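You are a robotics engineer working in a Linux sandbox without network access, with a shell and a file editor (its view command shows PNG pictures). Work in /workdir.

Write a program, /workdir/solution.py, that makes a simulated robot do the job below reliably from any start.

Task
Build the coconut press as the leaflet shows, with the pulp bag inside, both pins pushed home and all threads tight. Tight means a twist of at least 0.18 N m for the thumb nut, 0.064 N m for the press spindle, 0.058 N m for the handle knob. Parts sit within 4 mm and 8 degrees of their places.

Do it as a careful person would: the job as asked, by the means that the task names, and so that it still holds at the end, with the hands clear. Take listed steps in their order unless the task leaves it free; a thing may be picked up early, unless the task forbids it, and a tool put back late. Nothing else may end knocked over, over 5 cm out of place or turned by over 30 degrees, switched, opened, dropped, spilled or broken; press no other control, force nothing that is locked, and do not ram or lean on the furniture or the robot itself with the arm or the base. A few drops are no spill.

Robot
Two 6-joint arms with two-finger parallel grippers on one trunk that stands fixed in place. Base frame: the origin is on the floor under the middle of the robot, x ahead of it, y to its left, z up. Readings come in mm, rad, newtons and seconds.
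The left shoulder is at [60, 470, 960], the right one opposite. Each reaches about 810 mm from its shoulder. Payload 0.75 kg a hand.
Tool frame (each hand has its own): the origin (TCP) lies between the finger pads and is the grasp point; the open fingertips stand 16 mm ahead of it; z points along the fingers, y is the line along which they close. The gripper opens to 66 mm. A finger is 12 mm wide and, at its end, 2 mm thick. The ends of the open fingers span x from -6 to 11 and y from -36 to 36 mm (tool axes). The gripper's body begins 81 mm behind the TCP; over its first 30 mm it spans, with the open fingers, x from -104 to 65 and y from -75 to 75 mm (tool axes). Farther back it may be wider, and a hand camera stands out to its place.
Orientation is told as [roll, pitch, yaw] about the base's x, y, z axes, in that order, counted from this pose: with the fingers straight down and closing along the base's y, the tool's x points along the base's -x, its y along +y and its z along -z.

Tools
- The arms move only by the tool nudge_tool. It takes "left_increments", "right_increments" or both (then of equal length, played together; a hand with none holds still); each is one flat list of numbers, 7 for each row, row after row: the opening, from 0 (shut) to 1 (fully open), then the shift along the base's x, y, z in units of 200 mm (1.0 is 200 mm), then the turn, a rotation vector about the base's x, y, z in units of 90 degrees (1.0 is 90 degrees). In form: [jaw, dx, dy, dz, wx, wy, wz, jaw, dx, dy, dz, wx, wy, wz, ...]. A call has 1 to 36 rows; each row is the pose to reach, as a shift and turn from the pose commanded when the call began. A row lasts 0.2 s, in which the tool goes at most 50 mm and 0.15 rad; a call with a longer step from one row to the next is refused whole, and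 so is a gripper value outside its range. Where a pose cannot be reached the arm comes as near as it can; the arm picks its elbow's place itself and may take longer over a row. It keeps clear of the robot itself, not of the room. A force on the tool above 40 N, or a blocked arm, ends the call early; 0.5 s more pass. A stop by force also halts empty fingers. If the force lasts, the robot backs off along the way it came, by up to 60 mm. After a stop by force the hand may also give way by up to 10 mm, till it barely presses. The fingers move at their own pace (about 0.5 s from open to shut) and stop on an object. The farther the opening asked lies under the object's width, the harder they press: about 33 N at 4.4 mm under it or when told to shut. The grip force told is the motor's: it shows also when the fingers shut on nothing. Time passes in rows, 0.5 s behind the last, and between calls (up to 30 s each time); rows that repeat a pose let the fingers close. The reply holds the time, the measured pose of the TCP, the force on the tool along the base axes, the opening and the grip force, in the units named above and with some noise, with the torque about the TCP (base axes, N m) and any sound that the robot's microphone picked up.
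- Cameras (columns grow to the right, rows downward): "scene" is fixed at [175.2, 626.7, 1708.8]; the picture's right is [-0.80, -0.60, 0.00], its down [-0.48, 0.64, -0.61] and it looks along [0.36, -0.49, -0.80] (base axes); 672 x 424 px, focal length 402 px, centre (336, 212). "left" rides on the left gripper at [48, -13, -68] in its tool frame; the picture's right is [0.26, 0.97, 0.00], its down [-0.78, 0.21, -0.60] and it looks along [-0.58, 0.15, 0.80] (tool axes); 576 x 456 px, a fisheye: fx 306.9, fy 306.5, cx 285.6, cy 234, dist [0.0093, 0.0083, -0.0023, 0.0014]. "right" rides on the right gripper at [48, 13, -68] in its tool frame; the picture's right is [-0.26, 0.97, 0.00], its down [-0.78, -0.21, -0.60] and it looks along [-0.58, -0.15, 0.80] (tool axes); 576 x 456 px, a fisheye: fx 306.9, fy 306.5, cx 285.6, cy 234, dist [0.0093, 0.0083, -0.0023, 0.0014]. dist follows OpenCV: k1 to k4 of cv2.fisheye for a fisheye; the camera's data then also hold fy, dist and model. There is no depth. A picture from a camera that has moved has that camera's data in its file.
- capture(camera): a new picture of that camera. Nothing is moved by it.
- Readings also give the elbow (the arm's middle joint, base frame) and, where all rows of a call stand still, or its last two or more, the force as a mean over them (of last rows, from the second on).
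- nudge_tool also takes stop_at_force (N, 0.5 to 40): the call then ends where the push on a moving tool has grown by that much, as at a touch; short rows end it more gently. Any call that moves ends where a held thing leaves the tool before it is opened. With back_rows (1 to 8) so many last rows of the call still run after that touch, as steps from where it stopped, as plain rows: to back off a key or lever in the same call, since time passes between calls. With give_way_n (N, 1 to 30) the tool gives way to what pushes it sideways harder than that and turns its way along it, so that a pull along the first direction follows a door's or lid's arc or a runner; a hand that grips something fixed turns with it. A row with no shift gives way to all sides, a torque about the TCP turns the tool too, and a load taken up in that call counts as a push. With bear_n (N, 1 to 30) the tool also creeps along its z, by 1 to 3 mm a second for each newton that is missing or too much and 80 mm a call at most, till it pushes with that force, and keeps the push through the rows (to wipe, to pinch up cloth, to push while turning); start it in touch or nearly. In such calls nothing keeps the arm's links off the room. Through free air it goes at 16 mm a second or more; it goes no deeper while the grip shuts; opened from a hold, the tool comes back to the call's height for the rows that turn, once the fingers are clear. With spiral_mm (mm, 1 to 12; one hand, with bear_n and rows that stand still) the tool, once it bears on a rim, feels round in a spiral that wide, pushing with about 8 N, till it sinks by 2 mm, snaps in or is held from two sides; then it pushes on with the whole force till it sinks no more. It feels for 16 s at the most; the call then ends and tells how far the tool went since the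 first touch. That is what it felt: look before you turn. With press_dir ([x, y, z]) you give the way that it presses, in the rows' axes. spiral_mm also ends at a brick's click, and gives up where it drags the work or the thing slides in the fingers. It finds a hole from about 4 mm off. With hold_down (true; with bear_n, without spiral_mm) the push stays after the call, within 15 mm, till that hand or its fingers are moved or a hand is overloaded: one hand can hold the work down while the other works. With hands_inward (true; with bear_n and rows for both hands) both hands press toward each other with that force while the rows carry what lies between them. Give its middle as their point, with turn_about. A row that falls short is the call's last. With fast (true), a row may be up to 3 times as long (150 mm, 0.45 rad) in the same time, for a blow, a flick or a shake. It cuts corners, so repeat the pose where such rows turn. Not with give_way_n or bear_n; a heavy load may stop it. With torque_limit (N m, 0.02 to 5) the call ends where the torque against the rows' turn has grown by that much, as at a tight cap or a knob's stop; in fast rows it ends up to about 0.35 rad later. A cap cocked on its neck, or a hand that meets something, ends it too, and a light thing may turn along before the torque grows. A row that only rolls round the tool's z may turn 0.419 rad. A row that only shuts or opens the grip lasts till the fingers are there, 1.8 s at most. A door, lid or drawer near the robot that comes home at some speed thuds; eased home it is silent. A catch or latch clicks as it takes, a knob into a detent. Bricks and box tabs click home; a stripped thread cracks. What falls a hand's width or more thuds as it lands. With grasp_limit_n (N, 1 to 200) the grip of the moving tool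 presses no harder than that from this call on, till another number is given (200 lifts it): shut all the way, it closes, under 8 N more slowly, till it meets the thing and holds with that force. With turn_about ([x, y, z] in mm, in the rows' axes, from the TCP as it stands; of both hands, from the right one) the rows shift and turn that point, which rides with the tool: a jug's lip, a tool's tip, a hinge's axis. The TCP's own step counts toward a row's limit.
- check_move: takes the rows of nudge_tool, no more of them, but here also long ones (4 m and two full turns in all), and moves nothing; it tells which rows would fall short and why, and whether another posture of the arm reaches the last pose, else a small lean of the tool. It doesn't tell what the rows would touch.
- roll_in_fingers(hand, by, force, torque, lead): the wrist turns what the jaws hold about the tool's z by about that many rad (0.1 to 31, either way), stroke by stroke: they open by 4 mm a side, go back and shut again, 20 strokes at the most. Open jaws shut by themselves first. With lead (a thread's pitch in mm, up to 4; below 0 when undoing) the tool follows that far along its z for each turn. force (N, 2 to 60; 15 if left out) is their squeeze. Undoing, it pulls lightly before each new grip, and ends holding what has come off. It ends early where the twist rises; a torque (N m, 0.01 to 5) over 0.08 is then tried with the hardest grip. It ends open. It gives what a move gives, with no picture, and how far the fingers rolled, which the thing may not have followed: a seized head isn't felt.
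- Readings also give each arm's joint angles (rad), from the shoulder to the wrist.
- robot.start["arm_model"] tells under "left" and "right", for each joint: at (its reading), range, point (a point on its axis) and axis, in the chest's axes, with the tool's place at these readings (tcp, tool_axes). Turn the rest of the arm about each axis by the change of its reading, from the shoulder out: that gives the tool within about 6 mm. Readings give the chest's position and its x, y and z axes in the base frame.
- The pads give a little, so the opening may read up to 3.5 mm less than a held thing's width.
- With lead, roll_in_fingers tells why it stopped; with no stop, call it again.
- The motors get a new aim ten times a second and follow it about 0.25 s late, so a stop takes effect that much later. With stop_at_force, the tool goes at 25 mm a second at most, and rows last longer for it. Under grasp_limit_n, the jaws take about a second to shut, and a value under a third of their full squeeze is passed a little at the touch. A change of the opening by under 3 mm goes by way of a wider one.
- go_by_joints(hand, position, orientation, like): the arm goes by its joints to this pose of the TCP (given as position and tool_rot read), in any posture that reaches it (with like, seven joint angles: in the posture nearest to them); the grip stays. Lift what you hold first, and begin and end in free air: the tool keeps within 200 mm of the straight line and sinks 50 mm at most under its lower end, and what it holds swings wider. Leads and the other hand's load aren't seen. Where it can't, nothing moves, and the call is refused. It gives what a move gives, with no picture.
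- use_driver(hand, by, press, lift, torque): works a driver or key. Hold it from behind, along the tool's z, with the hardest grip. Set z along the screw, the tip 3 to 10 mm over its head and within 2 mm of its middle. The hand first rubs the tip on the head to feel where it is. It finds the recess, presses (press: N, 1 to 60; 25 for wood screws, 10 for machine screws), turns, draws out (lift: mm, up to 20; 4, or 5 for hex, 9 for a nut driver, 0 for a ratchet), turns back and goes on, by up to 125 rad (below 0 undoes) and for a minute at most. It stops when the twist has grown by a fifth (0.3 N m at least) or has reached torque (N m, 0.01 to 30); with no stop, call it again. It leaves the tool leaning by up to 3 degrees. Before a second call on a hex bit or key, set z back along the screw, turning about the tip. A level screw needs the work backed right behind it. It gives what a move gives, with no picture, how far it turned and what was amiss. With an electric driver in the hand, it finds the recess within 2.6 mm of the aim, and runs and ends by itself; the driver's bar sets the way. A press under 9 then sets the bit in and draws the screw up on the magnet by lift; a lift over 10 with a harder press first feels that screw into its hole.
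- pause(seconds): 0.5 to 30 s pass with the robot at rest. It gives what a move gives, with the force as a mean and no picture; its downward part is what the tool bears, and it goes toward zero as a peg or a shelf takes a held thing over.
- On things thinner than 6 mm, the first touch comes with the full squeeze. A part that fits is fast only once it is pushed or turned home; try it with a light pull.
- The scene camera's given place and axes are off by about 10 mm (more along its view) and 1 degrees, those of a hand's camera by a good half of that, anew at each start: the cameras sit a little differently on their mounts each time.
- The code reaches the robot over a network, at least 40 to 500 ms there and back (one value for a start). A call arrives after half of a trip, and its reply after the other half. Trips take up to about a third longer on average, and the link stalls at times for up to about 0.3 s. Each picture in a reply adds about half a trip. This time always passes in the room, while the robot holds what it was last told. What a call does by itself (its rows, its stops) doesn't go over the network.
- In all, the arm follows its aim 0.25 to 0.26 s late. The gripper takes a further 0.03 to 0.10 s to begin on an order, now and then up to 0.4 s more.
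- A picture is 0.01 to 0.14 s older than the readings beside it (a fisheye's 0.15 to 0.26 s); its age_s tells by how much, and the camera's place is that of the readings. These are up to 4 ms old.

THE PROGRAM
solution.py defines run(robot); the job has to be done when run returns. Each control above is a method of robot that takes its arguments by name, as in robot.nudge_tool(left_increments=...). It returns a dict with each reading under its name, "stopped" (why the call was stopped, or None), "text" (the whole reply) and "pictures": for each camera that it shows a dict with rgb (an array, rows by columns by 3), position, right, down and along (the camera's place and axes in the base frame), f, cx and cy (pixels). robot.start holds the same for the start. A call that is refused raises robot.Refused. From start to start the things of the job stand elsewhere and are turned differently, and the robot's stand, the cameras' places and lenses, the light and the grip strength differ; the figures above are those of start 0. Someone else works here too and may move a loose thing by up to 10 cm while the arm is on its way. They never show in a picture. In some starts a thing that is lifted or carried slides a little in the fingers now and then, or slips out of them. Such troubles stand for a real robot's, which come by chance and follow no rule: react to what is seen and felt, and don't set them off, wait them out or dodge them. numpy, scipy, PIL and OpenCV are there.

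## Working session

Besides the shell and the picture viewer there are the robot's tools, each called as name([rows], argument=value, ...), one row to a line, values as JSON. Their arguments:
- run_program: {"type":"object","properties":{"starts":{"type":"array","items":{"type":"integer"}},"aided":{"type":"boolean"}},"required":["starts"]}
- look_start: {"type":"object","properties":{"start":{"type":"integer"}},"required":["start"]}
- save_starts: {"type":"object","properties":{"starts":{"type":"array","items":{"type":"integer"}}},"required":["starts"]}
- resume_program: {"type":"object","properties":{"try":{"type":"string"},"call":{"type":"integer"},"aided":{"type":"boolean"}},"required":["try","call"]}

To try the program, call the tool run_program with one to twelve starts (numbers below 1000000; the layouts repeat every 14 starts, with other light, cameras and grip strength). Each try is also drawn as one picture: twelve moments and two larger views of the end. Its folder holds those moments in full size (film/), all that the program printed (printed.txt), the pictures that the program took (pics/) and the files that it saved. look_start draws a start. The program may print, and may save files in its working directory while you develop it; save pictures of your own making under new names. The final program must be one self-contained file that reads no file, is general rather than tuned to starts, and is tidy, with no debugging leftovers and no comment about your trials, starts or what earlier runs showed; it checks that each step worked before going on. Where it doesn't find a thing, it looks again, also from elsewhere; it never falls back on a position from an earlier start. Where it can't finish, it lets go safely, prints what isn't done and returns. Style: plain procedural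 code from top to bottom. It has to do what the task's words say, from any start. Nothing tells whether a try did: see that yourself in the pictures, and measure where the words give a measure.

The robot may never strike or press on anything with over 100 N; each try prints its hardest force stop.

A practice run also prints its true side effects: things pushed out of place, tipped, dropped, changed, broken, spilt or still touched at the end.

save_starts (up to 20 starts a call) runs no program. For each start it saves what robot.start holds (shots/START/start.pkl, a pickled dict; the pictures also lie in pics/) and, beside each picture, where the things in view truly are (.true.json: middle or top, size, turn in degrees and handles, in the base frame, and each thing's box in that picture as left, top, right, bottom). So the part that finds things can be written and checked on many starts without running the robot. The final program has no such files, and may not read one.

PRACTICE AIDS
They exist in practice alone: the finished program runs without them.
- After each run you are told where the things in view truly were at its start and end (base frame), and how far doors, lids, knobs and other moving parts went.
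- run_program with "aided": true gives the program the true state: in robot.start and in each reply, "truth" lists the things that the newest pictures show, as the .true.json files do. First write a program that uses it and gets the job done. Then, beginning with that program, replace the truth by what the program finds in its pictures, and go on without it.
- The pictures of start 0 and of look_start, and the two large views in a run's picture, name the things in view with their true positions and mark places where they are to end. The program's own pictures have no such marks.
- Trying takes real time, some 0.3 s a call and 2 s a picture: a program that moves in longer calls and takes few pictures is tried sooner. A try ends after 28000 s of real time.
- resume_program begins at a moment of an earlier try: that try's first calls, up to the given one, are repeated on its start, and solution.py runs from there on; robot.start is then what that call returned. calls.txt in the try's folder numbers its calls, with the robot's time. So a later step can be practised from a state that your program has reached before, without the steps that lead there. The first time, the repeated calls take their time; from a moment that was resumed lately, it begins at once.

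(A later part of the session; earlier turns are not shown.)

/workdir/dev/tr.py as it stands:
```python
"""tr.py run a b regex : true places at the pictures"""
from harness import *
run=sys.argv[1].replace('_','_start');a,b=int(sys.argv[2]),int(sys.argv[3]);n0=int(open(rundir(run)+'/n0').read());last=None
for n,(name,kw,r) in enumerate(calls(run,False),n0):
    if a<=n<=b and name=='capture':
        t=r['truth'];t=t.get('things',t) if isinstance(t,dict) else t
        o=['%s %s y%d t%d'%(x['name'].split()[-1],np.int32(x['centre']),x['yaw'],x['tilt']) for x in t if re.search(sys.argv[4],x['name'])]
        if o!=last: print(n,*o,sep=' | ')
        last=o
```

```bash
cd /workdir; cat src/h_fit.py src/f_survey.py
```

```text
# ---------------------------------------------------------------- putting parts in their places

# For each kind: how far it goes into its place, by how many degrees it may be rocked there, and the parts that guide it.
FITS = {'column': (39, 3, ['base']), 'pin': (35.5, 4, ['base', 'column #']), 'cup': (3, 4, ['base']),
        'sieve': (10, 4, ['base', 'cup']), 'pan': (8, 4, ['base']), 'dish': (15, 3, ['base', 'pan']),
        'barrel': (23, 3, ['base', 'dish']), 'bag': (68, 4, ['barrel']), 'disc': (29, 6, ['barrel']),
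        'bar': (40, 1, ['column 1', 'column 2']), 'washer': (22, 12, ['column #']), 'nut': (16, 12, ['column #']),
        'spindle': (22, 8, ['bar']), 'handle': (24, 10, ['spindle']), 'knob': (11, 12, ['spindle', 'handle'])}
HAS_PLAY = ('cup', 'sieve', 'pan', 'dish', 'barrel', 'bag', 'disc')
# For each threaded kind: its pitch, its number of turns, the squeeze in N for tightening it, and the twist in N m that it gets.
THREADS = {'nut': (1.25, 6, 32, 0.28), 'spindle': (4, 4, 19, 0.14), 'knob': (1, 6, 19, 0.13)}


def look(pic, name, guides, *steps):
    """Correct a held part and its guides by a picture. Tells whether the place for it was seen."""
    if not spot(pic, name, 0.5) and name in HAS_PLAY + ('bar',):
        spot(pic, name, 2.5)
    return any([pic['base']] + [spot(pic, guide, *steps[:1 if guide.startswith('column') else 2])
                                for guide in guides if guide != 'base'])


def check_swing(h, before):
    """A plan for a held part is void once that has swung far from the hold that it had before."""
    if PART[held(h)]['T'][:3, 2] @ before[:3, 2] < np.cos(14 * DEG):
        raise Failed('the %s swung in the fingers' % held(h))


def hover(h, find_goals, depth, guides, watched=False, to_turn=False):
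    """Hold the part just outside its place, lined up by pictures of it and of the guides. Gives the goal."""
    name = held(h)
    before, turns = PART[name]['T'], turn(2, DEG * np.array(HOLDS[name.split()[0]][0]))

    def tools(height):
        return (np.array(find_goals())[:, None] @ turns @ shift(height * UP) @ inv(PART[name]['T'])).reshape(-1, 4, 4)

    cost = sum(effort(h, T, ARM[h]['width'] + 6, (name,), 7) for T in (tools(1), tools(depth + 14), backed(tools(0), 20)))
    cost += blindness(h, tools(depth + 10), 'base') * ('base' in guides)
    spare = REACH - inverse(h, tools(depth + 9))[1]
    needed = 9 if name in ('bar', 'handle') and guides and PART[name]['tries'] < 3 else 0
    if not np.any(np.isfinite(cost) & (spare > needed)):
        lay_down(h)
        raise Failed('the %s could not be put in as it was held' % name)
    cost += np.exp((14 - spare) / 4)
    k = widest_arc(cost)[1] if to_turn else cost.argmin()
    park(OTHER[h])
    travel(h, tools(depth + (20 if strain(h, tools(depth + 20)[k]) < 2 else 14))[k])
    seen = look(check_hold(h), name, guides, 1, 3) or not guides
    glide(h, tools(depth + 9)[k], 5)
    place, way = at(find_goals()[0], 0.7 * depth * UP), (tools(0)[k] - tool(h))[:3, 3]
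    views = side_views(OTHER[h], place, guides + [name], way) if watched or not seen else []
    for view in views:
        travel(OTHER[h], view)
        pic = sight(OTHER[h])
        has_swung(pic, name)
        seen |= look(pic, name, guides, 0.5, 2)
    check_swing(h, before)
    if not seen:
        PART['base']['doubt'] = True
        raise Failed('the place for the %s was not seen' % name)
    eye = OTHER[h] if views else h
    if not views:
        look(sight(eye), name, guides, 0.5)
    glide(h, tools(depth + 4)[k], 5)
    for _ in range(bool(guides) + bool(views)):
        look(sight(eye), name, guides, 0.2)
        trim(h, tools(depth + 3)[k], PART[name]['T'][:3, 3], 0.5, find_goals()[0][:3, 2])
        note('  lined', twist_between(tools(depth + 3)[k], tool(h)) / np.repeat([1, DEG], 3))  #DEV
    return tools(0)[k] @ PART[name]['T']


def offset(h, goal):
    """Where the held part is, in the frame of its goal."""
    return at(inv(goal), pose(held(h))[:3, 3])


def wiggle(h, goal, radius, level):
    """Rub the part round in a spiral and rock it about its axis, while leaning on it."""
    name, share = held(h), np.linspace(0, 1, 30)
    size = np.minimum(1.5 * share + 0.15, np.minimum(1, 6 * (1 - share)))
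    path = np.c_[radius * size * np.cos(19 * share), radius * size * np.sin(19 * share), np.full(30, level)]
    rock = FITS[name.split()[0]][1] * DEG * np.sqrt(radius / 2.2) * np.sin(4 * np.pi * share)
    poses = goal @ shift(path) @ turn(2, rock) @ inv(PART[name]['T'])
    send(h, np.vstack([joints(h), inverse(h, poses[np.isfinite(strain(h, poses))])[0]]))


def slide_in(h, goal, push=4., slack=1.2, stride=7.):
    """Lower the held part along its axis till it is home. Where it sticks it is wiggled, and lifted for a new look."""
    def go_to(level):
        glide(h, goal @ shift(level * UP) @ inv(PART[held(h)]['T']), 2.5, True)

    stuck, first_hold = 0, PART[held(h)]['T']
    while True:
        before = offset(h, goal)[2]
        aim = max(before - stride, -push)
        go_to(aim)
        after = offset(h, goal)[2]
        note('  slide', offset(h, goal), aim)  #DEV
        if after < slack and aim < -push / 2:
            return
        if before - after < 0.35 * (before - aim):
            stuck += 1
            if stuck > 4:
                raise Failed('the %s does not go in' % held(h))
            if stuck == 2:
                go_to(after + 4)
                check_hold(h)
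                check_swing(h, first_hold)
                go_to(after + 3)
            wiggle(h, goal, 0.6 + 0.8 * stuck, after - push - stuck)
            note('  wiggled', offset(h, goal))  #DEV


def widest_arc(costs):
    """Among costs round a circle, the best run for a clockwise stroke: its worth, first index and number of steps."""
    worth = np.array([np.cumsum(1 - np.roll(costs[::-1], first + 1)[:21] / 4) for first in range(len(costs))])
    first, steps = np.unravel_index(worth.argmax(), worth.shape)
    return worth.max(), first, steps


def swing(h, centre, grasp, start, end, drift):
    """Carry the tool from one angle to another round an upright axis that drifts from centre. Tells whether it got there."""
    shares = np.linspace(0, 1, int(abs(end - start) / 0.14) + 2)[1:]
    poses = shift(centre + np.outer(shares, drift)) @ turn(2, start + (end - start) * shares) @ grasp
    return send(h, inverse(h, poses)[0])


def best_stroke(name, heights):
    """The hand, grasp and angles that turn the standing part farthest at each of the heights."""
    poses, widths, own = grasps(name)
    options, part = [], PART[name]
    for h in HANDS:
        costs = []
        for height in heights:
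            PART[name] = dict(part, T=shift((*part['T'][:2, 3], height)))
            tools = PART[name]['T'] @ poses
            costs.append(effort(h, tools.reshape(-1, 4, 4), gape(widths[0]), (name,)).reshape(poses.shape[:2])
                         + np.exp((inverse(h, tools)[1] - REACH + 16) / 3))
        for k, cost in enumerate(np.max(costs, axis=0).T):
            worth, first, steps = widest_arc(cost)
            options.append((worth - 2 * own[k], h, poses[0, k], widths[k], ROUND[first] * DEG, (ROUND[first] - ROUND[steps]) * DEG))
    PART[name] = part
    return max(options, key=lambda option: option[0])[1:]


def start_thread(h, goal):
    """Slide the held part onto its thread and give it a first turn."""
    name = held(h)
    pitch, turns = THREADS[name.split()[0]][:2]
    goal, grasp, start = shift(pitch * turns * UP) @ goal, inv(PART[name]['T']), yaw_of(goal)
    tools = goal @ turn(2, -ROUND * DEG) @ grasp
    free = np.isfinite(effort(h, tools, ARM[h]['width'] + 8, (name,), 7)) & (inverse(h, tools)[1] < REACH - 5)
    angle = ROUND[np.clip(np.argmin(np.r_[free, False]) - 2, 1, 12)] * DEG
    slide_in(h, goal, 4, 2.5)
    swing(h, pose(name)[:3, 3] - 3 * UP, inv(PART[name]['T']), start, start - angle, -UP)
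    PART[name]['slack'] = 2 * np.pi * (turns - 0.03) - angle
    note('  started', offset(h, goal), np.argmin(free), twist_on(h))  #DEV


def twist_on(h):
    """The twist against a clockwise turn about the upright, as the last joint feels it with little friction."""
    return forward(h, ARM[h]['read'])[:3, 2] @ RIG['reply'][h + '_moment'] / tool(h)[2, 2]


def stroke(h, name, grasp, start, end, slack):
    """Grip the part and turn it: lightly through the slack, else in short steps. Gives the angle and whether it is tight."""
    pitch, _, squeeze, wanted = THREADS[name.split()[0]]
    centre, angle, twists = pose(name)[:3, 3], start, [0, 0]
    if slack > 0.3:
        squeeze, end = 16, max(end, start - slack)
    set_jaw(h, 0, squeeze)
    while ARM[h]['width'] > 15 and angle > end + 0.02 and min(twists[-2:]) < wanted:
        step = min(0.06 if twists[-1] > 0.6 * wanted else max(slack, 0.2), angle - end)
        drop = pitch * step / (2 * np.pi)
        free = swing(h, centre - 1.5 * UP, grasp, angle, angle - step, -drop * UP)
        centre, angle = centre - drop * UP, angle - step
        twists.append(twist_on(h))
        off = twist_between(shift(centre) @ turn(2, angle) @ grasp, tool(h))
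        note('    step', step, twists[-1], off[:3], off[5] / DEG, ARM[h]['width'])  #DEV
        if not free or norm(off[:2]) > 3.5:
            angle += off[5]
            break
    return angle, min(twists[-2:]) >= wanted


# ---------------------------------------------------------------- getting to know the table

SURVEY = [(330, -250, 1040, 0, 0, 0), (290, -70, 1010, 10, -10, 0), (420, -100, 1000, 70, 8, -25),
          (550, -120, 1010, 35, 22, -10), (550, -280, 1010, 0, 5, 0), (540, -450, 1010, 0, 0, -15),
          (400, -460, 1010, 90, -15, -90), (270, -470, 980, 0, -12, 0), (390, -420, 1000, 90, 22, 0),
          (580, -340, 1010, 0, 18, 160), (500, -110, 1010, 40, 25, 150), (350, -190, 960, 90, 0, 0)]
BY_SIZE = ['leaflet', 'pan', 'dish', 'barrel', 'bar', 'disc', 'bag', 'sieve', 'cup', 'handle', 'column 1', 'column 2',
           'pin 1', 'pin 2', 'nut 1', 'nut 2', 'knob', 'spindle', 'washer 1', 'washer 2']
SURE = 0.43
RACK_FROM_CORNER = (200, 378)


def survey(hands=HANDS):
    """Pictures of the whole table; the list above is for the right hand, and is mirrored for the left."""
    pics = []
    for h in hands:
        park(OTHER[h])
        for x, y, z, heading, tilt, roll in SURVEY:
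            T = tool_pose((x, SIDE[h] * y, z), SIDE[h] * heading * DEG, tilt * DEG, SIDE[h] * roll * DEG)
            if clearance(h, inverse(h, T[None])[0])[0] > 20:
                travel(h, T)
                pics.append(snap(h))
    return pics


def balance_colours(pics):
    """Take each camera's colour cast from the wood of the boards."""
    grid = np.stack(np.meshgrid(np.arange(-150, 151, 10), np.arange(-130, 131, 10), 10), -1).reshape(-1, 3)
    points = np.vstack([apply(pose(name), grid) for name in ('rack', 'board')])
    for h in HANDS:
        own = [(pic, pixels(pic, points)) for pic in pics if pic['hand'] == h]
        light = np.log(np.vstack([sample(pic['rgb'], uv)[sample(pic['clear'], uv)] for pic, uv in own]) + 8.)
        cast = np.median(light - light[:, 1:2], axis=0) - (0.21, 0, -0.33)
        ARM[h]['gain'] = np.exp(-1.07 * cast)
        for pic, _ in own:
            pic['rgb'] = balanced(pic['rgb'], ARM[h]['gain'])


def circle_base(pics):
    """Pictures of the base from several sides, with each hand."""
    middle, views = guesses(pics, 'base', np.eye(4), 1)[0][:3, 3] + 30 * UP, []
    put('unknown', shift((560, -380, TABLE)), np.zeros(6))
    for h in HANDS[::-1]:
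        own = []
        for far in (215, 200, 200, 190, 190):
            own.append(look_at(middle, far, (h,), own))
            observe(own[-1], 'fingers')
        views += own
    PART['unknown']['lost'] = True
    return views


def find_base(views):
    """Find the base in each picture by itself; how the findings differ tells the arms' errors."""
    cov, findings = np.diag([6, 6, 7, 0.03, 0.03, 0.04]) ** 2, []
    for pic in views:
        attend(pic)
        fits = [fit([pic], 'base', T @ turn(2, yaw), cov) for T in guesses([pic], 'base', np.eye(4), 2) for yaw in (0, np.pi)]
        T, _, match = fit([pic], 'base', max(fits, key=lambda result: result[2])[0], cov / 4)
        findings.append((match, pic, inv(pic['camera']) @ T))
    findings = ranked(findings)
    note('base', np.array([f[0] for f in findings]) * 10)  #DEV
    match, pic, seen = findings[0]
    if match < 0.55:
        raise Failed('the base was not found')
    put('base', levelled(pic['camera'] @ seen, TABLE), 12 * FLAT)
    for match, pic, seen in findings:
        attend(pic)
        observe(pic, 'base', 0.58, seen if match > 0.62 else None)


def yaw_of(T):
    return np.arctan2(T[1, 0], T[0, 0])


def levelled(T, height):
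    return shift((*T[:2, 3], height)) @ turn(2, yaw_of(T))


def review(pics, names, least=0.55):
    for pic in pics:
        attend(pic)
        for name in names:
            observe(pic, name, least)
    for pic in pics:
        attend(pic)
    return pics


def find_boards(pics):
    """Find the two boards, which lie side by side; they tell where the front of the table and the wall are."""
    review(pics, [])
    wood = plan_view(pics, TABLE + 10, lambda rgb: likeness(rgb, 'wood')[..., None])[..., 0]
    outline = np.pad(np.pad(np.zeros((152, 132)), 4, constant_values=1), 4, constant_values=-1)
    scores = [cv2.filter2D(wood * (side * MAP[..., 1] > 0), -1, outline, borderType=cv2.BORDER_CONSTANT) for side in (-1, 1)]
    row = np.max(scores, axis=2).sum(0).argmax()
    for name, score in zip(('rack', 'board'), scores):
        put(name, shift((*MAP[row, score[row].argmax()] - CELL / 2, TABLE)), 5 * FLAT)
    review(pics, ['rack', 'board'], 0.62)
    FILTER['cov'] *= 4
    review(pics, ['fingers', 'base', 'rack', 'board'])
    RIG['front'], RIG['wall'] = pose('rack')[:2, 3] - RACK_FROM_CORNER


def calibrate():
    """Learn both arms' errors from the fingers, the base and the two boards. Gives the pictures taken."""
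    for h in HANDS:
        park(h)
        for opening in (25, 45, FULL_OPEN):
            set_jaw(h, opening)
            observe(snap(h), 'fingers')
    pics = survey()
    views = circle_base(pics)
    find_base(views)
    pics = views + sorted(pics, key=lambda pic: norm(pic['camera'][:2, 3] - pose('base')[:2, 3]))
    find_boards(pics)
    balance_colours(pics)
    return pics


def rests_of(name, fallen=False):
    """The ways in which a part may rest on a level place."""
    rests = {'leaflet': [turn(1, 30 * DEG)],
             'pin': [shift((50, 0, 15)) @ turn(1, -90 * DEG), shift((50, 0, 2)) @ turn(1, -81 * DEG)][:1 + fallen],
             'column': [np.eye(4), shift((90, 0, 7)) @ turn(1, -90 * DEG)][:1 + fallen],
             'nut': [np.eye(4), shift((7, 0, 13.7)) @ turn(1, -90 * DEG)],
             'knob': [np.eye(4), shift((8, 0, 12)) @ turn(1, -90 * DEG)],
             'spindle': [np.eye(4), shift((45, 0, 8)) @ turn(1, -84 * DEG)]}
    return rests.get(name.split()[0], [np.eye(4)])


def with_hole_found(pics, name, T):
    """A column's pose, turned by a quarter if need be: its faces mirror the wood, but its cross hole looks grey."""
    def greyness(U):
        faces = [(pic, *in_sight(pic, name, U, line((0, y, 21), (0, y, 48), 16)[:, :3])) for pic in pics for y in (-7.3, 7.3)]
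        tints = [np.log(sample(pic['rgb'], uv) + 8.) @ (-1, 0, 1) for pic, _, uv, seen in faces if seen[5:].all()]
        return sum(tint[:8].max() - tint[8:].max() for tint in tints) + 0.4 * abs(U[:3, 1] @ pose('rack')[:3, 0])

    note('hole', greyness(T), greyness(T @ turn(2, np.pi / 2)))  #DEV
    return max(T, T @ turn(2, np.pi / 2), key=greyness)


def with_axis_found(pics, T):
    """The knob's pose, with the axis that best explains how wide its red patch is in each direction."""
    centre, ways = at(T, 8 * UP), ring(1, 0, n=18, arc=(0, 180))[:, :2]
    yaws, tilts = np.reshape(np.meshgrid(np.arange(0, 360, 10), (0, 20, 35, 50, 90)), (2, -1)) * DEG
    poses = shift(centre) @ turn(2, yaws) @ turn(1, tilts) @ shift(-8 * UP)
    grid, errors = np.stack(np.meshgrid(*[np.linspace(-24, 24, 192)] * 2), -1), np.zeros(len(poses))
    for pic in pics:
        plane = np.linalg.svd([centre - pic['camera'][:3, 3]])[2][1:]
        view = cv2.remap(pic['rgb'], np.float32(pixels(pic, centre + grid @ plane)), None, cv2.INTER_LINEAR)
        patches = cv2.connectedComponents(np.uint8(likeness(view, 'red') > 0.5))[1]
        patch, cos = np.bincount(patches[76:116, 76:116].ravel()).argmax(), np.abs(poses[:, :3, 2] @ (ways @ plane).T)
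        widths = 2.5 + 13.5 * cos + 21.5 * np.sqrt(np.maximum(1 - cos ** 2, 0))
        errors += (patch > 0) * np.minimum(np.std(np.ptp(grid[patches == patch] @ ways.T, axis=0) - widths, axis=1), 2)
    return fit(pics, 'knob', poses[errors.argmin()], np.diag([2.5, 2.5, 3, 0.02, 0.02, 0.02]) ** 2)[0]


def find_knob_hole():
    """Look closely at both ends of a knob that lies on its side: the one with the hole has a spot in its middle."""
    def spottedness(T):
        total = 0
        for pic in pics:
            (_, inner, seen), (_, outer, _) = [in_sight(pic, 'knob', T, ring(r, -0.3, n=16)[:, :3]) for r in (1.3, 6.5)]
            contrast = np.ptp([np.median(np.log(sample(pic['rgb'], uv)[:, 0] + 8.)) for uv in (inner, outer)])
            eye = at(inv(T), pic['camera'][:3, 3])
            total += seen.all() * (contrast - 0.15) * (eye[2] / norm(eye)) ** 2
        return total

    pics = []
    for way in (1, -1):
        pics.append(steadied(look_at(at(pose('knob'), 8 * UP), 60, free_hands(), side=way * pose('knob')[:3, 2])))
        observe(pics[-1], 'knob')
    ends = [pose('knob'), pose('knob') @ shift(16 * UP) @ turn(0, np.pi)]
    note('KNOB HOLE', *map(spottedness, ends), ends[0][:3, 2])  #DEV
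    PART['knob']['T'] = max(ends, key=spottedness)


def glance(point, count):
    """Pictures of a place from several sides."""
    pics = []
    for _ in range(count):
        pics.append(steadied(look_at(point, 170, free_hands(), pics)))
    return pics


def look_round(name, poses):
    """Search close pictures for a part, at and round the given poses. Gives the best score and pose."""
    pics = glance(at(poses[0], shape_of(name)['paint'].mean(0)), 4)
    found = search(pics, name, rests_of(name, True), poses[0][:3, 3]) + [judge(pics, name, T) for T in poses]
    score, T = ranked(found)[0]
    note('LOCATE', name, score, T[:3, 3], T[2, 2])  #DEV
    if name.startswith('column'):
        T = with_hole_found(pics, name, T)
    return score, with_axis_found(pics, T) if name == 'knob' else T, pics


def locate(name, poses=(), pics=None):
    """Find a part: round the given poses, else all over the table, with a close look at the likeliest places."""
    found = [look_round(name, poses)] if len(poses) else [(0,)]
    if found[0][0] < SURE:
        pics = pics or review(survey(), ['rack', 'board', 'base'])
        for score, T in search(pics, name, rests_of(name, True))[:3]:
            if ranked(found)[0][0] < SURE and score > 0.22 and min(norm(T[:3, 3] - SHOULDER[h]) for h in HANDS) < 820:
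                found.append(look_round(name, [T]))
    if ranked(found)[0][0] < (SURE if name.startswith('washer') else 0.3):
        PART[name].update(lost=name != 'base' and not PART[name]['built'], doubt=False)
        return False
    _, T, pics = ranked(found)[0]
    if name == 'base':
        change = levelled(T, TABLE) @ inv(pose(name))
        for part in [PART[name]] + [part for part in PART.values() if part['built']]:
            part.update(T=change @ part['T'], doubt=False)
        slacken(name, 3)
        review(pics, ['rack', 'board', 'base'])
    else:
        put(name, T, LOOSE)
    if name == 'knob' and T[2, 2] < 0.5:
        find_knob_hole()
    return True


def take_stock():
    """Find all parts, and look closely at those that are in doubt. One that lies hidden is sought when it is needed."""
    pics, unsure = calibrate(), {}
    for name in BY_SIZE:
        score, T = search(pics, name, rests_of(name))[0]
        put(name, with_hole_found(pics, name, T) if name.startswith('column') else T, LOOSE)
        PART[name]['lost'] = score < 0.25
        may_lean = name == 'knob' or (name.split()[0] in SMALL and (T[2, 2] < 0.95 or leaning(T[:3, 3], UP)))
        if may_lean or (score < SURE and name != 'leaflet'):
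            note('STOCK', name, score)  #DEV
            unsure[name] = score
    for name in unsure:
        locate(name, [pose(name)] if unsure[name] > SURE else [], review(pics, []))
    RIG.update(swapped=bool(pose('base')[0, 0] > 0), first_yaw=yaw_of(pose('base')))
```

```bash
cd /workdir/dev; ./L 035_113 326 520 | cut -c1-200 | grep -v '^[0-9]* *\(see\|obs\)' | head -150; python tr.py 035_113 370 520 'column|pin 1|base' | cut -c1-220 | head -60
```

```text
326 saw base 0.74 chi 1 [0.4 0.2 0.3] [-0. -0.1 0.]
326 saw column 1 0.91 chi 0 [0.1 0.5 -0.1] [0.2 -0. 0.]
326 PLACED column 1 1.06 -0.38 0.33
326 CHECKPOINT column 2 cpu 116.71
326 grasp column 2 [('left', inf, 100), ('right', 1.8, 50)]
326 PLAN column 2 1.75 pick
331 saw base 0.70 chi 1 [0.2 0.3 0.6] [0.1 0. -0.]
331 saw base 0.76 chi 2 [-0.1 1.1 0.6] [0.1 0. 0.1]
331 saw base 0.75 chi 1 [-1.8 1.3 0.3] [0. 0. 0.9]
331 saw column 2 0.83 chi 1 [2.6 1.2 0.1] [0.5 -0.2 0.6]
334 saw base 0.54 chi 0 [0.2 0.1 0.3] [0. 0. -0.]
334 saw base 0.61 chi 0 [0.1 0.5 0.3] [0. 0. 0.]
334 saw base 0.66 chi 1 [0.1 -2.5 -0.2] [-0. -0. 0.8]
334 saw column 2 0.77 chi 0 [0.1 -0.1 0.3] [-0.1 -0.1 0.2]
335 trim [-1.6 1.5 -1.4] [0. -0. -0.]
336 trim [-2. 1.5 -1.5] [-0. -0. -0.]
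337 trim [-0. 0.8 0.7] [-0. 0. 0.]
338 grip column 2 13.90 14 [1. -0. 0.2]
342 saw base 0.62 chi 0 [-0.8 0.2 0.2] [0. 0. 0.1]
342 saw base 0.64 chi 0 [-1.1 0.2 0.1] [0. 0. 0.1]
342 saw base 0.69 chi 0 [-2.2 0.4 0.1] [0. 0. -0.3]
342 saw column 2 0.93 chi 1 [0.7 -1.7 -0.2] [-0.3 -0.5 -0.1]
344 saw base 0.55 chi 2 [1. 1.2 0.3] [0. 0. -0.4]
344 saw base 0.58 chi 2 [1. 1.6 0.3] [0. 0. -0.4]
344 saw base 0.59 chi 0 [0.9 1.7 0.2] [0. 0. -0.6]
344 saw column 2 0.94 chi 1 [-0.5 0.3 -0.9] [0.3 0.4 0.]
344 saw column 2 0.94 chi 0 [-0.1 -0. -0.1] [-0. 0.1 0.]
347 saw base 0.71 chi 2 [-0.7 0.8 -0.] [0. 0. -0.1]
347 saw base 0.71 chi 1 [-0.7 1. 0.1] [0. 0. -0.2]
347 saw base 0.69 chi 0 [-0.9 1.1 0.2] [-0. 0. -0.1]
347 saw column 2 0.82 chi 5 [1.3 -0.2 0.4] [0.4 0.1 -0.1]
350 saw base 0.83 chi 0 [0.3 0.2 0.1] [0. -0. -0.]
350 saw column 2 0.82 chi 1 [0.5 0.9 0.1] [0.3 -0. -0.]
352 saw base 0.83 chi 0 [-0.2 0.1 0.] [0. -0. 0.]
352 saw column 2 0.84 chi 0 [0.2 0.4 -0.] [0. 0. -0.]
352 trim [0.8 0.4 2.8] [0. 0. -0.]
353 trim [1.7 -0.2 2.3] [0. -0. -0.]
354 trim [0.4 -0.2 1.9] [-0. -0. 0.]
355 trim [0.8 0.2 2.1] [0. -0. -0.]
356 trim [0.5 -0.4 0.8] [0. -0. -0.]
356 lined [-0.1 0.5 -0.7 -0.1 0.2 0.2]
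357 saw base 0.86 chi 0 [0. 0.1 0.1] [0. -0. -0.]
357 saw column 2 0.81 chi 0 [0. -0.4 -0.] [-0.3 0. -0.]
357 trim [0.4 0. 0.8] [14.4 -0. -14.6]
358 trim [-0.9 -2.2 -1.3] [-0. -0. 0.]
359 trim [-1.3 -0.7 0.] [-0. -0. 0.]
360 trim [1. 0.4 2.5] [-0. 0. 0.]
361 trim [1.6 0.6 2.3] [-0. -0. 0.]
362 trim [-0.7 -0.9 0.] [-0. -0. 0.]
363 trim [-0.2 -0.5 0.1] [-0. -0. 0.]
363 lined [0.3 0.2 -0.2 0.2 0.1 0.]
364 slide [-0.4 -0.2 33.] 34.87
365 slide [0. 0.6 24.7] 26.01
366 slide [-0.2 0.7 16.7] 17.67
367 slide [-0.3 0.8 9.2] 9.67
368 slide [-0.4 0.4 1.6] 2.21
369 slide [0.7 0.4 -0.8] -3
370 saw base 0.67 chi 0 [0.1 0.6 0.6] [0.1 -0. 0.]
370 saw base 0.67 chi 0 [0.2 0.7 0.4] [0.1 0. 0.]
370 saw base 0.66 chi 0 [0.1 0.7 0.5] [0.1 0. 0.1]
370 saw column 2 0.90 chi 2 [-0.2 -1. -0.] [-0.3 -0.4 -0.]
370 inside True [0. -0.4 -1.3]
375 saw base 0.79 chi 0 [-0. -0. 0.1] [0. -0. -0.]
375 saw column 2 0.97 chi 0 [0.3 -0.6 -0.] [0.2 0.2 0.]
376 saw base 0.72 chi 0 [-0. 0.3 0.4] [0.1 0.1 -0.1]
376 saw column 2 0.86 chi 1 [-1.2 0.6 0.3] [-0.2 -0.2 -0.1]
376 PLACED column 2 0.86 -1.01 0.31
376 CHECKPOINT pin 1 cpu 119.06
376 grasp pin 1 [('left', inf, 140), ('right', 4.4, 60)]
376 PLAN pin 1 4.45 pick
382 saw base 0.56 chi 0 [-0.1 0. -0.] [-0. 0. 0.]
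382 saw base 0.48 chi 0 [0.2 0.1 0.] [0. -0. 0.1]
382 saw base 0.76 chi 1 [0.8 -4.2 -0.] [-0. 0. 0.1]
382 saw pin 1 0.83 chi 1 [1.9 0.2 -0.7] [-0. -1.8 1.4]
385 saw pin 1 0.77 chi 0 [0.2 -0.2 -0.5] [0. 0.1 -0.2]
386 trim [0.8 1.5 0.8] [0. 0. -0.]
387 trim [0. 0.7 0.4] [0. 0. -0.]
388 grip pin 1 15.00 16 [0.3 -0. -0.4]
392 saw base 0.61 chi 1 [0.2 -0.7 -0.5] [-0.1 0. -0.1]
392 saw base 0.61 chi 0 [0.1 -0.9 -0.3] [-0. 0. -0.1]
392 saw base 0.89 chi 1 [1.3 -4.2 -0.2] [-0. 0. 0.4]
392 saw pin 1 0.53 chi 2 [-0.2 -1.9 -2.6] [0.1 1.8 -1.7]
392 saw pin 1 0.77 chi 2 [-0.2 -3.3 -6.4] [0. 5.2 -3.]
394 saw base 0.44 chi 6 [-3. 2.9 -0.7] [0. 0.1 1.1]
394 saw base 0.52 chi 6 [-2.4 4.3 -0.4] [0. 0. 0.9]
394 saw base 0.74 chi 5 [0.8 9.5 -0.] [-0. -0. -0.6]
394 saw pin 1 0.73 chi 1 [-0.1 -0.2 1.5] [-0. -0.4 -0.1]
394 saw pin 1 0.75 chi 0 [-0. 0. 0.1] [-0.1 0.1 -0.1]
397 saw base 0.70 chi 5 [-2.7 -0.4 1.2] [-0.1 -0. -0.2]
397 saw base 0.71 chi 3 [-2.7 -0.7 1.1] [-0.1 -0. 0.]
397 saw base 0.71 chi 1 [-3.2 -0.9 0.5] [-0.1 -0. 0.1]
397 saw pin 1 0.39 chi 0 [0.1 0.4 -0.6] [-0. 0.5 0.2]
397 saw column 1 0.93 chi 0 [0.1 -0.1 -0.4] [0. 0.1 -0.2]
399 saw base 0.63 chi 4 [-1.4 -0.3 0.5] [0. 0. -0.1]
399 saw base 0.73 chi 3 [-1.4 -1.6 0.2] [-0. 0.1 -0.]
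399 saw pin 1 0.38 chi 0 [-0.1 0.4 -0.8] [-0. 0.6 0.3]
399 saw column 1 0.69 chi 0 [-0.2 -0. -0.] [0. -0.1 0.]
401 saw base 0.81 chi 0 [-0.1 -0.3 0.1] [-0. 0. 0.]
401 saw pin 1 0.50 chi 0 [-0.1 0.3 -0.5] [-0. 0.1 -0.]
401 saw column 1 1.00 chi 0 [0.1 0. 0.] [0. -0. -0.]
401 trim [1.4 -1. -1.3] [-0. 0. 0.]
402 trim [-0.6 0.9 -0.2] [-0. 0. 0.]
403 trim [-0.6 1.1 -0.6] [-0. -0. 0.]
404 trim [-0.7 1.2 -1.1] [-0. -0. -0.]
405 trim [0.4 0.2 -0.1] [0. 0. -0.]
405 lined [-0.4 -0.1 0.1 0.1 0. -0.1]
406 saw base 0.78 chi 0 [0. -0.1 0.1] [-0. 0. 0.]
406 saw pin 1 0.41 chi 0 [-0. -0. 0.2] [-0. -0.4 -0.2]
406 saw column 1 0.99 chi 0 [-0. 0. -0.] [0. -0. -0.3]
406 trim [0.4 0.2 -0.1] [0. 0. -0.]
406 lined [-0.4 -0.1 0.1 0.1 0. -0.1]
407 slide [-1.4 0.6 34.5] 31.85
408 slide [-4.6 0.5 34.4] 27.50
409 wiggled [-3.6 2.3 33.8]
410 slide [-1.8 5. 33.6] 26.81
412 saw base 0.57 chi 1 [0.4 -0.3 0.5] [-0. -0. -0.1]
412 saw base 0.72 chi 2 [0.8 1.5 0.2] [-0. -0. -0.1]
412 saw base 0.78 chi 1 [0.4 2.1 -0.2] [0. 0. -0.6]
412 saw pin 1 0.73 chi 1 [-1.5 -0.2 0.2] [-0. 0.3 -0.2]
414 wiggled [-1.2 4.2 33.]
415 slide [-4.1 2.7 32.9] 26.03
416 wiggled [-1.1 1.4 29.8]
417 slide [-2.4 1.6 29.4] 22.77
418 wiggled [-0.8 2.7 24.2]
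419 slide [-3.3 2.6 23.9] 17.24
420 FAILED the pin 1 does not go in 
427 saw base 0.74 chi 0 [0.4 0. 0.] [-0. -0. -0.]
427 saw pin 1 0.48 chi 0 [-0.4 0.4 -1.5] [0.1 1.4 0.5]
427 saw pin 1 0.52 chi 1 [-0.7 -0.8 -2.3] [-0. 3.2 -0.7]
427 saw pin 1 0.51 chi 0 [-0.1 0.1 0.1] [0. 0.1 0.2]
430 saw base 0.70 chi 3 [-1.7 -0.2 1.3] [-0.1 -0.1 -0.2]
430 saw base 0.78 chi 3 [-1.6 -1. 1.1] [-0.1 -0. 0.2]
430 saw base 0.79 chi 1 [-1.6 -1.1 1.] [-0.1 -0.1 0.3]
430 saw pin 1 0.47 chi 0 [0. -0.2 0.1] [0. 0.1 0.]
430 saw column 1 0.87 chi 0 [0.2 -0.3 -0.2] [-0.1 -0. -0.]
432 saw base 0.68 chi 1 [-0.5 -0.2 0.4] [0. 0. 0.]
432 saw base 0.74 chi 2 [-0.4 -1.6 0.1] [-0. 0. 0.1]
432 saw base 0.77 chi 0 [-0.3 -2. -0.1] [-0. 0. 0.2]
432 saw pin 1 0.41 chi 0 [-0.1 -0. 0.1] [-0. 0. -0.]
432 saw column 1 1.00 chi 0 [-0. 0. -0.] [-0. 0. -0.]
434 saw base 0.67 chi 1 [-0.1 -0.2 0.2] [0. 0. 0.]
434 saw base 0.71 chi 1 [-0.1 -1.1 -0.] [-0. 0. 0.1]
434 saw base 0.73 chi 0 [-0. -1.5 -0.2] [-0. -0. 0.2]
434 saw pin 1 0.46 chi 0 [0. 0. 0.1] [-0. -0.1 -0.]
434 saw column 1 1.00 chi 0 [0. 0. 0.] [-0. 0. -0.]
434 trim [1.2 -2.4 -4.1] [0. -11.4 -0.]
435 trim [0.5 -3.5 -1.7] [-0. 0. -0.]
436 trim [0.8 0.1 2.4] [0. 0. -0.]
437 trim [-0.4 0.7 1.4] [0. 0. -0.]
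438 trim [0.5 0.3 1.3] [0. 0. -0.]
370 | base [413   2 775] y-91 t0 | column [447  96 849] y-91 t0 | column [445 -94 850] y-90 t0
375 | base [413   2 775] y-91 t0 | column [447  96 849] y-91 t0 | column [445 -94 849] y-91 t0
```

```bash
cd /workdir/dev; ./L 035_122 1398 1510 | cut -c1-200 | head -120; ./L 035_122 80 130 'KNOB|LOCATE|STOCK|clear'; ./L 035_122 0 9999 'knob' | head -40| cut -c1-200
```

```text
1398 saw base 0.67 chi 0 [0.2 0.1 -0.] [0. -0. -0.]
1398 saw base 0.67 chi 0 [0.3 0.1 -0.] [-0. -0. -0.]
1398 saw base 0.69 chi 0 [0.4 0.1 -0.] [-0. -0. 0.]
1398 saw bar 0.96 chi 0 [0. 0. -0.] [0. -0. 0.]
1398 saw handle 0.85 chi 1 [0.4 -0.3 -0.5] [-0.2 1. 0.4]
1398 PLACED handle 1.30 -1.84 1.13
1398 CHECKPOINT knob cpu 187.88
1398 grasp knob [('left', inf, 100), ('right', 2.9, 35)]
1398 PLAN knob 2.94 pick
1401 saw base 0.93 chi 0 [-0.1 -0. 0.] [0. 0. 0.]
1401 saw knob 0.81 chi 0 [-1.2 0.3 0.3] [0.7 -0. 0.]
1404 saw base 0.70 chi 0 [0.2 0. -0.] [-0. -0. -0.]
1404 saw base 0.70 chi 0 [0.3 0. -0.] [-0. -0. 0.]
1404 saw base 0.70 chi 0 [0.4 0. -0.] [-0. -0. 0.1]
1404 saw knob 0.77 chi 0 [-0. 0.2 -0.1] [0.2 -0. -0.]
1405 trim [0.3 -0.8 0.1] [-0. -0. 0.]
1406 grip knob 23.20 24 [0.4 -0. -0.4]
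1408 saw base 0.60 chi 0 [-0.3 -0.1 -0.1] [-0. -0. 0.1]
1408 saw base 0.60 chi 0 [-0.3 -0.1 -0.2] [-0. -0. 0.1]
1408 saw base 0.64 chi 0 [-0. 0. -0.2] [-0. -0. -0.1]
1408 saw knob 0.78 chi 1 [0.1 0.3 0.2] [-0.4 0.6 0.]
1408 saw knob 0.84 chi 0 [0.3 0.7 0.] [-0.4 0.7 0.]
1410 saw bar 0.80 chi 0 [-0. 0.1 -0.] [-0. 0. -0.]
1410 saw knob 0.93 chi 0 [-0. 0.1 -0.1] [0.1 0.2 0.]
1410 saw knob 0.92 chi 0 [-0. 0.2 -0.1] [0.1 0.2 0.]
1410 saw knob 0.91 chi 0 [0. 0.1 -0.] [0.1 0.1 0.]
1410 saw spindle 0.60 chi 0 [0.1 0. 0.1] [0. -0. 0.]
1410 saw spindle 0.61 chi 0 [-0. 0.1 0.2] [0.1 0. -0.]
1410 saw handle 0.58 chi 0 [-0.3 -0.3 0.5] [0. 0.1 -0.3]
1410 saw handle 0.60 chi 0 [-0.6 -0.7 0.9] [0.2 0.6 -0.5]
1413 saw bar 0.96 chi 1 [0.2 -0.4 0.1] [-0. -0. -0.]
1413 saw knob 0.56 chi 1 [0.1 -0.4 -0.1] [-0.2 -0.3 -0.]
1413 saw knob 0.70 chi 2 [0. -1.5 -0.1] [-0.4 -0.3 -0.]
1413 saw spindle 0.65 chi 0 [0.1 0.1 -0.1] [0.2 -0.1 -0.]
1413 saw spindle 0.74 chi 0 [0.3 0.2 0.1] [0.3 -0.1 -0.]
1413 saw handle 0.93 chi 2 [-0.2 -0.4 0.8] [0.3 0.6 -0.1]
1415 saw base 0.62 chi 0 [0.1 -0.2 -0.] [-0. 0. 0.]
1415 saw base 0.64 chi 0 [0.4 -0.3 -0.] [-0. 0. 0.1]
1415 saw base 0.67 chi 0 [1. -0.2 -0.] [-0. 0. 0.4]
1415 saw bar 0.77 chi 2 [-0.5 -0. 0.2] [0. -0. -0.]
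1415 saw knob 0.69 chi 1 [-0.4 -0.3 0.3] [-0.1 -0. -0.]
1415 saw knob 0.74 chi 1 [-0.5 -0.3 0.3] [-0.1 -0. -0.]
1415 saw spindle 0.62 chi 0 [-0.2 0.2 -0.] [-0. 0. -0.]
1415 saw spindle 0.75 chi 0 [-0.4 0.4 -0.1] [-0.1 0. 0.]
1415 saw handle 0.78 chi 1 [-0.7 0.5 -0.1] [0. 0.1 0.1]
1417 saw base 0.65 chi 0 [-0. -0.1 0.] [-0. 0. 0.]
1417 saw base 0.63 chi 0 [0.2 -0.2 0.] [-0. 0. 0.1]
1417 saw base 0.67 chi 0 [1.3 -0.1 -0.] [-0. 0. 0.2]
1417 saw bar 0.83 chi 1 [-0.2 -0. 0.1] [0. -0. 0.]
1417 saw knob 0.69 chi 0 [-0.1 -0.2 0.] [-0.2 -0. -0.]
1417 saw spindle 0.69 chi 0 [-0.1 0. -0.] [-0. 0.1 0.]
1417 saw handle 0.83 chi 0 [-0.1 0. -0.] [0. 0.1 -0.]
1417 trim [0.5 -0.4 -2.1] [0. -9. -0.]
1418 trim [0. 0. 0.7] [0. -0. -0.]
1418 lined [-0. 0.1 -0.7 -0.2 0. -0.2]
1419 saw base 0.72 chi 0 [-0. -0.1 0.] [-0. 0. 0.]
1419 saw base 0.72 chi 0 [0.1 -0.2 0.] [-0. 0. 0.]
1419 saw base 0.68 chi 0 [0.3 -0.2 0.] [-0. 0. 0.1]
1419 saw bar 0.90 chi 0 [-0.2 -0. 0.1] [0. -0. 0.]
1419 saw knob 0.69 chi 0 [-0. -0.2 0.] [-0.3 -0. -0.]
1419 saw spindle 0.80 chi 0 [-0. 0. -0.] [-0. 0. 0.]
1419 saw handle 0.88 chi 0 [-0. -0. 0.] [0. 0. -0.]
1419 trim [-0. 0.2 0.6] [11. -0. -10.6]
1420 trim [0.8 -2. -1.3] [-0. -0. 0.]
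1421 trim [0.4 0.2 1.8] [-0. -0. 0.]
1422 trim [0. -0.3 0.1] [-0. -0. 0.]
1422 lined [-0. 0.3 -0.1 -0. 0. 0.1]
1423 slide [0.6 0.5 5.] 0.94
1424 slide [2.4 0.6 4.9] -2.02
1425 wiggled [-0.5 0.4 4.7]
1426 slide [1.3 0.2 4.9] -2.31
1428 saw bar 0.84 chi 0 [-0.1 0.1 -0.] [0. 0. -0.]
1428 saw knob 0.87 chi 1 [0.2 0.3 0.4] [-0.3 0. -0.]
1428 saw knob 0.90 chi 0 [0.2 0.4 0.3] [-0.5 0.1 -0.]
1430 wiggled [-0.2 1.2 5.7]
1431 slide [0. 1.1 5.8] -1.33
1432 wiggled [-0.8 1.2 6.6]
1433 slide [0.1 1.1 5.7] -0.41
1434 wiggled [-0.1 1.5 5.8]
1435 slide [0.2 1.3 5.8] -1.17
1436 FAILED the knob does not go in 
1440 saw bar 0.84 chi 0 [0. 0.1 -0.] [0. 0. -0.1]
1440 saw knob 0.83 chi 0 [0. 0.3 -0.1] [0. 0. -0.]
1440 saw knob 0.86 chi 0 [0. 0.7 -0.2] [0.1 0.1 -0.]
1440 saw knob 0.86 chi 0 [0. 0.2 -0.1] [0. 0. 0.]
1440 saw spindle 0.71 chi 0 [0.3 -0.2 0.1] [0.1 -0.4 0.]
1440 saw spindle 0.67 chi 0 [0.3 -0.4 0.3] [0.1 -0.5 -0.]
1440 saw handle 0.83 chi 0 [0.4 -0.5 0.] [-0.2 0.1 -0.]
1443 saw bar 0.96 chi 0 [0.1 -0.2 -0.] [0. 0. -0.]
1443 saw knob 0.55 chi 2 [0.3 -0. -0.7] [-0. -0.2 -0.]
1443 saw knob 0.59 chi 2 [0.2 -0.9 -0.7] [-0.2 -0.2 -0.]
1443 saw spindle 0.68 chi 0 [-0. -0.1 0.1] [0.1 0. 0.]
1443 saw spindle 0.67 chi 0 [0.1 -0.1 -0.] [0.1 0.1 0.]
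1443 saw handle 0.92 chi 1 [-0.1 0. 0.3] [0.4 0.2 -0.1]
1445 saw base 0.70 chi 0 [-0.1 -0.1 0.] [-0. 0. 0.]
1445 saw base 0.71 chi 0 [-0.1 -0.2 0.1] [-0. 0. 0.]
1445 saw base 0.72 chi 0 [-0.1 -0.2 0.] [-0. 0. 0.1]
1445 saw bar 0.91 chi 1 [-0.3 0. 0.1] [0. -0. 0.]
1445 saw knob 0.69 chi 0 [-0.2 -0.2 0.2] [-0. 0. -0.]
1445 saw knob 0.69 chi 0 [-0.2 -0.3 0.3] [-0.1 0. -0.]
1445 saw spindle 0.60 chi 0 [-0.1 0.3 -0.1] [-0.1 -0.1 -0.]
1445 saw spindle 0.73 chi 0 [0.1 0.9 -0.1] [-0.4 0.1 -0.]
1445 saw handle 0.84 chi 1 [-0.5 0.4 -0.1] [0. 0.1 0.1]
1447 saw base 0.75 chi 0 [-0.1 -0. 0.] [-0. 0. -0.]
1447 saw bar 0.84 chi 0 [-0.1 0. 0.1] [-0. -0. 0.]
1447 saw knob 0.73 chi 0 [0.2 -0.1 0.1] [-0.1 -0. 0.]
1447 saw spindle 0.78 chi 0 [-0. -0. 0.] [-0. -0. 0.]
1447 saw handle 0.81 chi 0 [-0.1 0.1 -0.1] [0. 0. -0.1]
1447 trim [-0.5 0.1 -0.5] [0. -0. -0.]
1448 trim [1.2 0.8 -0.5] [0. -11.3 -0.]
1449 trim [-0.5 -0.6 -1.4] [0. -0. -0.]
1450 trim [-1.1 -0.6 -5.8] [0. -0. -0.]
1451 trim [-2.1 -1.6 -3.4] [0. -0. -0.]
1452 trim [-1.1 -1.3 -1.] [0. 0. -0.]
1453 trim [-0.3 -0.3 1.8] [0. 0. -0.]
1453 lined [0.3 0.3 -1.8 -0.1 -0. -0.1]
1454 saw base 0.73 chi 0 [-0.1 -0. 0.1] [-0. 0. -0.]
1454 saw bar 0.82 chi 0 [-0.1 0.1 0.] [-0. -0. 0.]
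1454 saw knob 0.73 chi 0 [-0. -0.3 0.1] [-0.4 -0. -0.]
1454 saw spindle 0.73 chi 0 [-0.1 0. -0.] [-0. 0.1 0.]
86 STOCK nut 2 0.63
86 STOCK knob 0.67
95 LOCATE nut 2 0.77 [343.2 -255.2 744.] 0.91
105 LOCATE knob 0.76 [615.2 -437.1 742.5] 1.00
105 clear sieve
125 clear bag
86 search knob [(0.67, 613, -436, 742), (0.0, 387, -319, 752), (0.0, 386, -258, 750), (0.22, 447, -327, 744), (0.28, 466, -178, 742), (0.0, 584, -218, 750), (0.52, 610, -427, 750), (0.36, 385, -252, 7
86 STOCK knob 0.67
105 search knob [(0.76, 615, -437, 742), (0.0, 572, -467, 736), (0.12, 650, -391, 750), (0.16, 624, -414, 740), (0.47, 612, -430, 752), (0.39, 607, -421, 754), (0.36, 616, -453, 752), (0.28, 640, -424
105 LOCATE knob 0.76 [615.2 -437.1 742.5] 1.00
1398 CHECKPOINT knob cpu 187.88
1398 grasp knob [('left', inf, 100), ('right', 2.9, 35)]
1398 PLAN knob 2.94 pick
1401 saw knob 0.81 chi 0 [-1.2 0.3 0.3] [0.7 -0. 0.]
1404 saw knob 0.77 chi 0 [-0. 0.2 -0.1] [0.2 -0. -0.]
1406 grip knob 23.20 24 [0.4 -0. -0.4]
1408 saw knob 0.78 chi 1 [0.1 0.3 0.2] [-0.4 0.6 0.]
1408 saw knob 0.84 chi 0 [0.3 0.7 0.] [-0.4 0.7 0.]
1410 saw knob 0.93 chi 0 [-0. 0.1 -0.1] [0.1 0.2 0.]
1410 saw knob 0.92 chi 0 [-0. 0.2 -0.1] [0.1 0.2 0.]
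1410 saw knob 0.91 chi 0 [0. 0.1 -0.] [0.1 0.1 0.]
1413 saw knob 0.56 chi 1 [0.1 -0.4 -0.1] [-0.2 -0.3 -0.]
1413 saw knob 0.70 chi 2 [0. -1.5 -0.1] [-0.4 -0.3 -0.]
1415 saw knob 0.69 chi 1 [-0.4 -0.3 0.3] [-0.1 -0. -0.]
1415 saw knob 0.74 chi 1 [-0.5 -0.3 0.3] [-0.1 -0. -0.]
1417 saw knob 0.69 chi 0 [-0.1 -0.2 0.] [-0.2 -0. -0.]
1419 saw knob 0.69 chi 0 [-0. -0.2 0.] [-0.3 -0. -0.]
1428 saw knob 0.87 chi 1 [0.2 0.3 0.4] [-0.3 0. -0.]
1428 saw knob 0.90 chi 0 [0.2 0.4 0.3] [-0.5 0.1 -0.]
1436 FAILED the knob does not go in 
1440 saw knob 0.83 chi 0 [0. 0.3 -0.1] [0. 0. -0.]
1440 saw knob 0.86 chi 0 [0. 0.7 -0.2] [0.1 0.1 -0.]
1440 saw knob 0.86 chi 0 [0. 0.2 -0.1] [0. 0. 0.]
1443 saw knob 0.55 chi 2 [0.3 -0. -0.7] [-0. -0.2 -0.]
1443 saw knob 0.59 chi 2 [0.2 -0.9 -0.7] [-0.2 -0.2 -0.]
1445 saw knob 0.69 chi 0 [-0.2 -0.2 0.2] [-0. 0. -0.]
1445 saw knob 0.69 chi 0 [-0.2 -0.3 0.3] [-0.1 0. -0.]
1447 saw knob 0.73 chi 0 [0.2 -0.1 0.1] [-0.1 -0. 0.]
1454 saw knob 0.73 chi 0 [-0. -0.3 0.1] [-0.4 -0. -0.]
1462 saw knob 0.89 chi 1 [-0. 0.5 0.4] [-0. 0.1 -0.]
1462 saw knob 0.92 chi 0 [0.1 1. 0.3] [0. 0.1 -0.]
1470 FAILED the knob does not go in 
1474 saw knob 0.84 chi 0 [0. 0.2 -0.1] [-0. 0. -0.]
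1474 saw knob 0.81 chi 0 [0. 0.7 -0.2] [0. 0.1 -0.]
1474 saw knob 0.84 chi 0 [0. 0.2 -0.1] [0.1 0. 0.]
1477 saw knob 0.52 chi 2 [0.5 1. -0.9] [0.2 -0.2 0.]
```

```bash
cd /workdir/dev; sed -n 1,40p v.py; ls ../runs/035_start122/pics | grep -E '^(1404|1410|1413|1419|1428)_'; python v.py 035_122:1404,1410,1413,1419,1428,1443; cp ../pics/a.png ../pics/b.png;  python v.py 035_113:392,394,397,401,406,412
```

```text
"""v.py run:calls ... [z=zoom] [r=row]: pictures of those calls with the fitted edges"""
from off import *
o=dict(a.split('=') for a in sys.argv[1:] if '=' in a);z=float(o.get('z',0));ims=[]
for a in [a for a in sys.argv[1:] if ':' in a]:
  run,want=a.split(':');run=run.replace('_','_start')+'*'*('_' not in run);want=list(map(int,want.split(',')));n0=int(open(rundir(run)+'/n0').read())
  seen=[s for s in stream(rundir(run)+'/seen.pkl') if s[1] not in('fingers','rack','board')];last=None
  for n,(name,kw,r) in enumerate(calls(run,False),n0):
    if name=='capture': last=n,r['pictures'][kw['camera']]['rgb']
    if n in want:
        im=cv2.imdecode(last[1],1);k=z or .69;im=cv2.resize(im,None,fx=k,fy=k,interpolation=cv2.INTER_CUBIC if k>1 else cv2.INTER_AREA)
        for j,s in enumerate({s[1]:s for s in seen if s[0]==last[0]}.values()):
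            for u in s[5][:9999*int(o.get('e',1))]: cv2.circle(im,tuple(np.int32(((u+.5)*k-.5)*8)),5,[(255,0,255),(0,90,255),(255,255,0),(255,0,0)][j%4],-1,cv2.LINE_AA,3)
        if z: im=cv2.getRectSubPix(im,(int(o.get('w',400)),int(o.get('h',330))),(float(o.get('c',286))*k,float(o.get('r',215))*k))
        ims.append(label(im,last[0]))
    if n>max(want): break
pack(ims)
```

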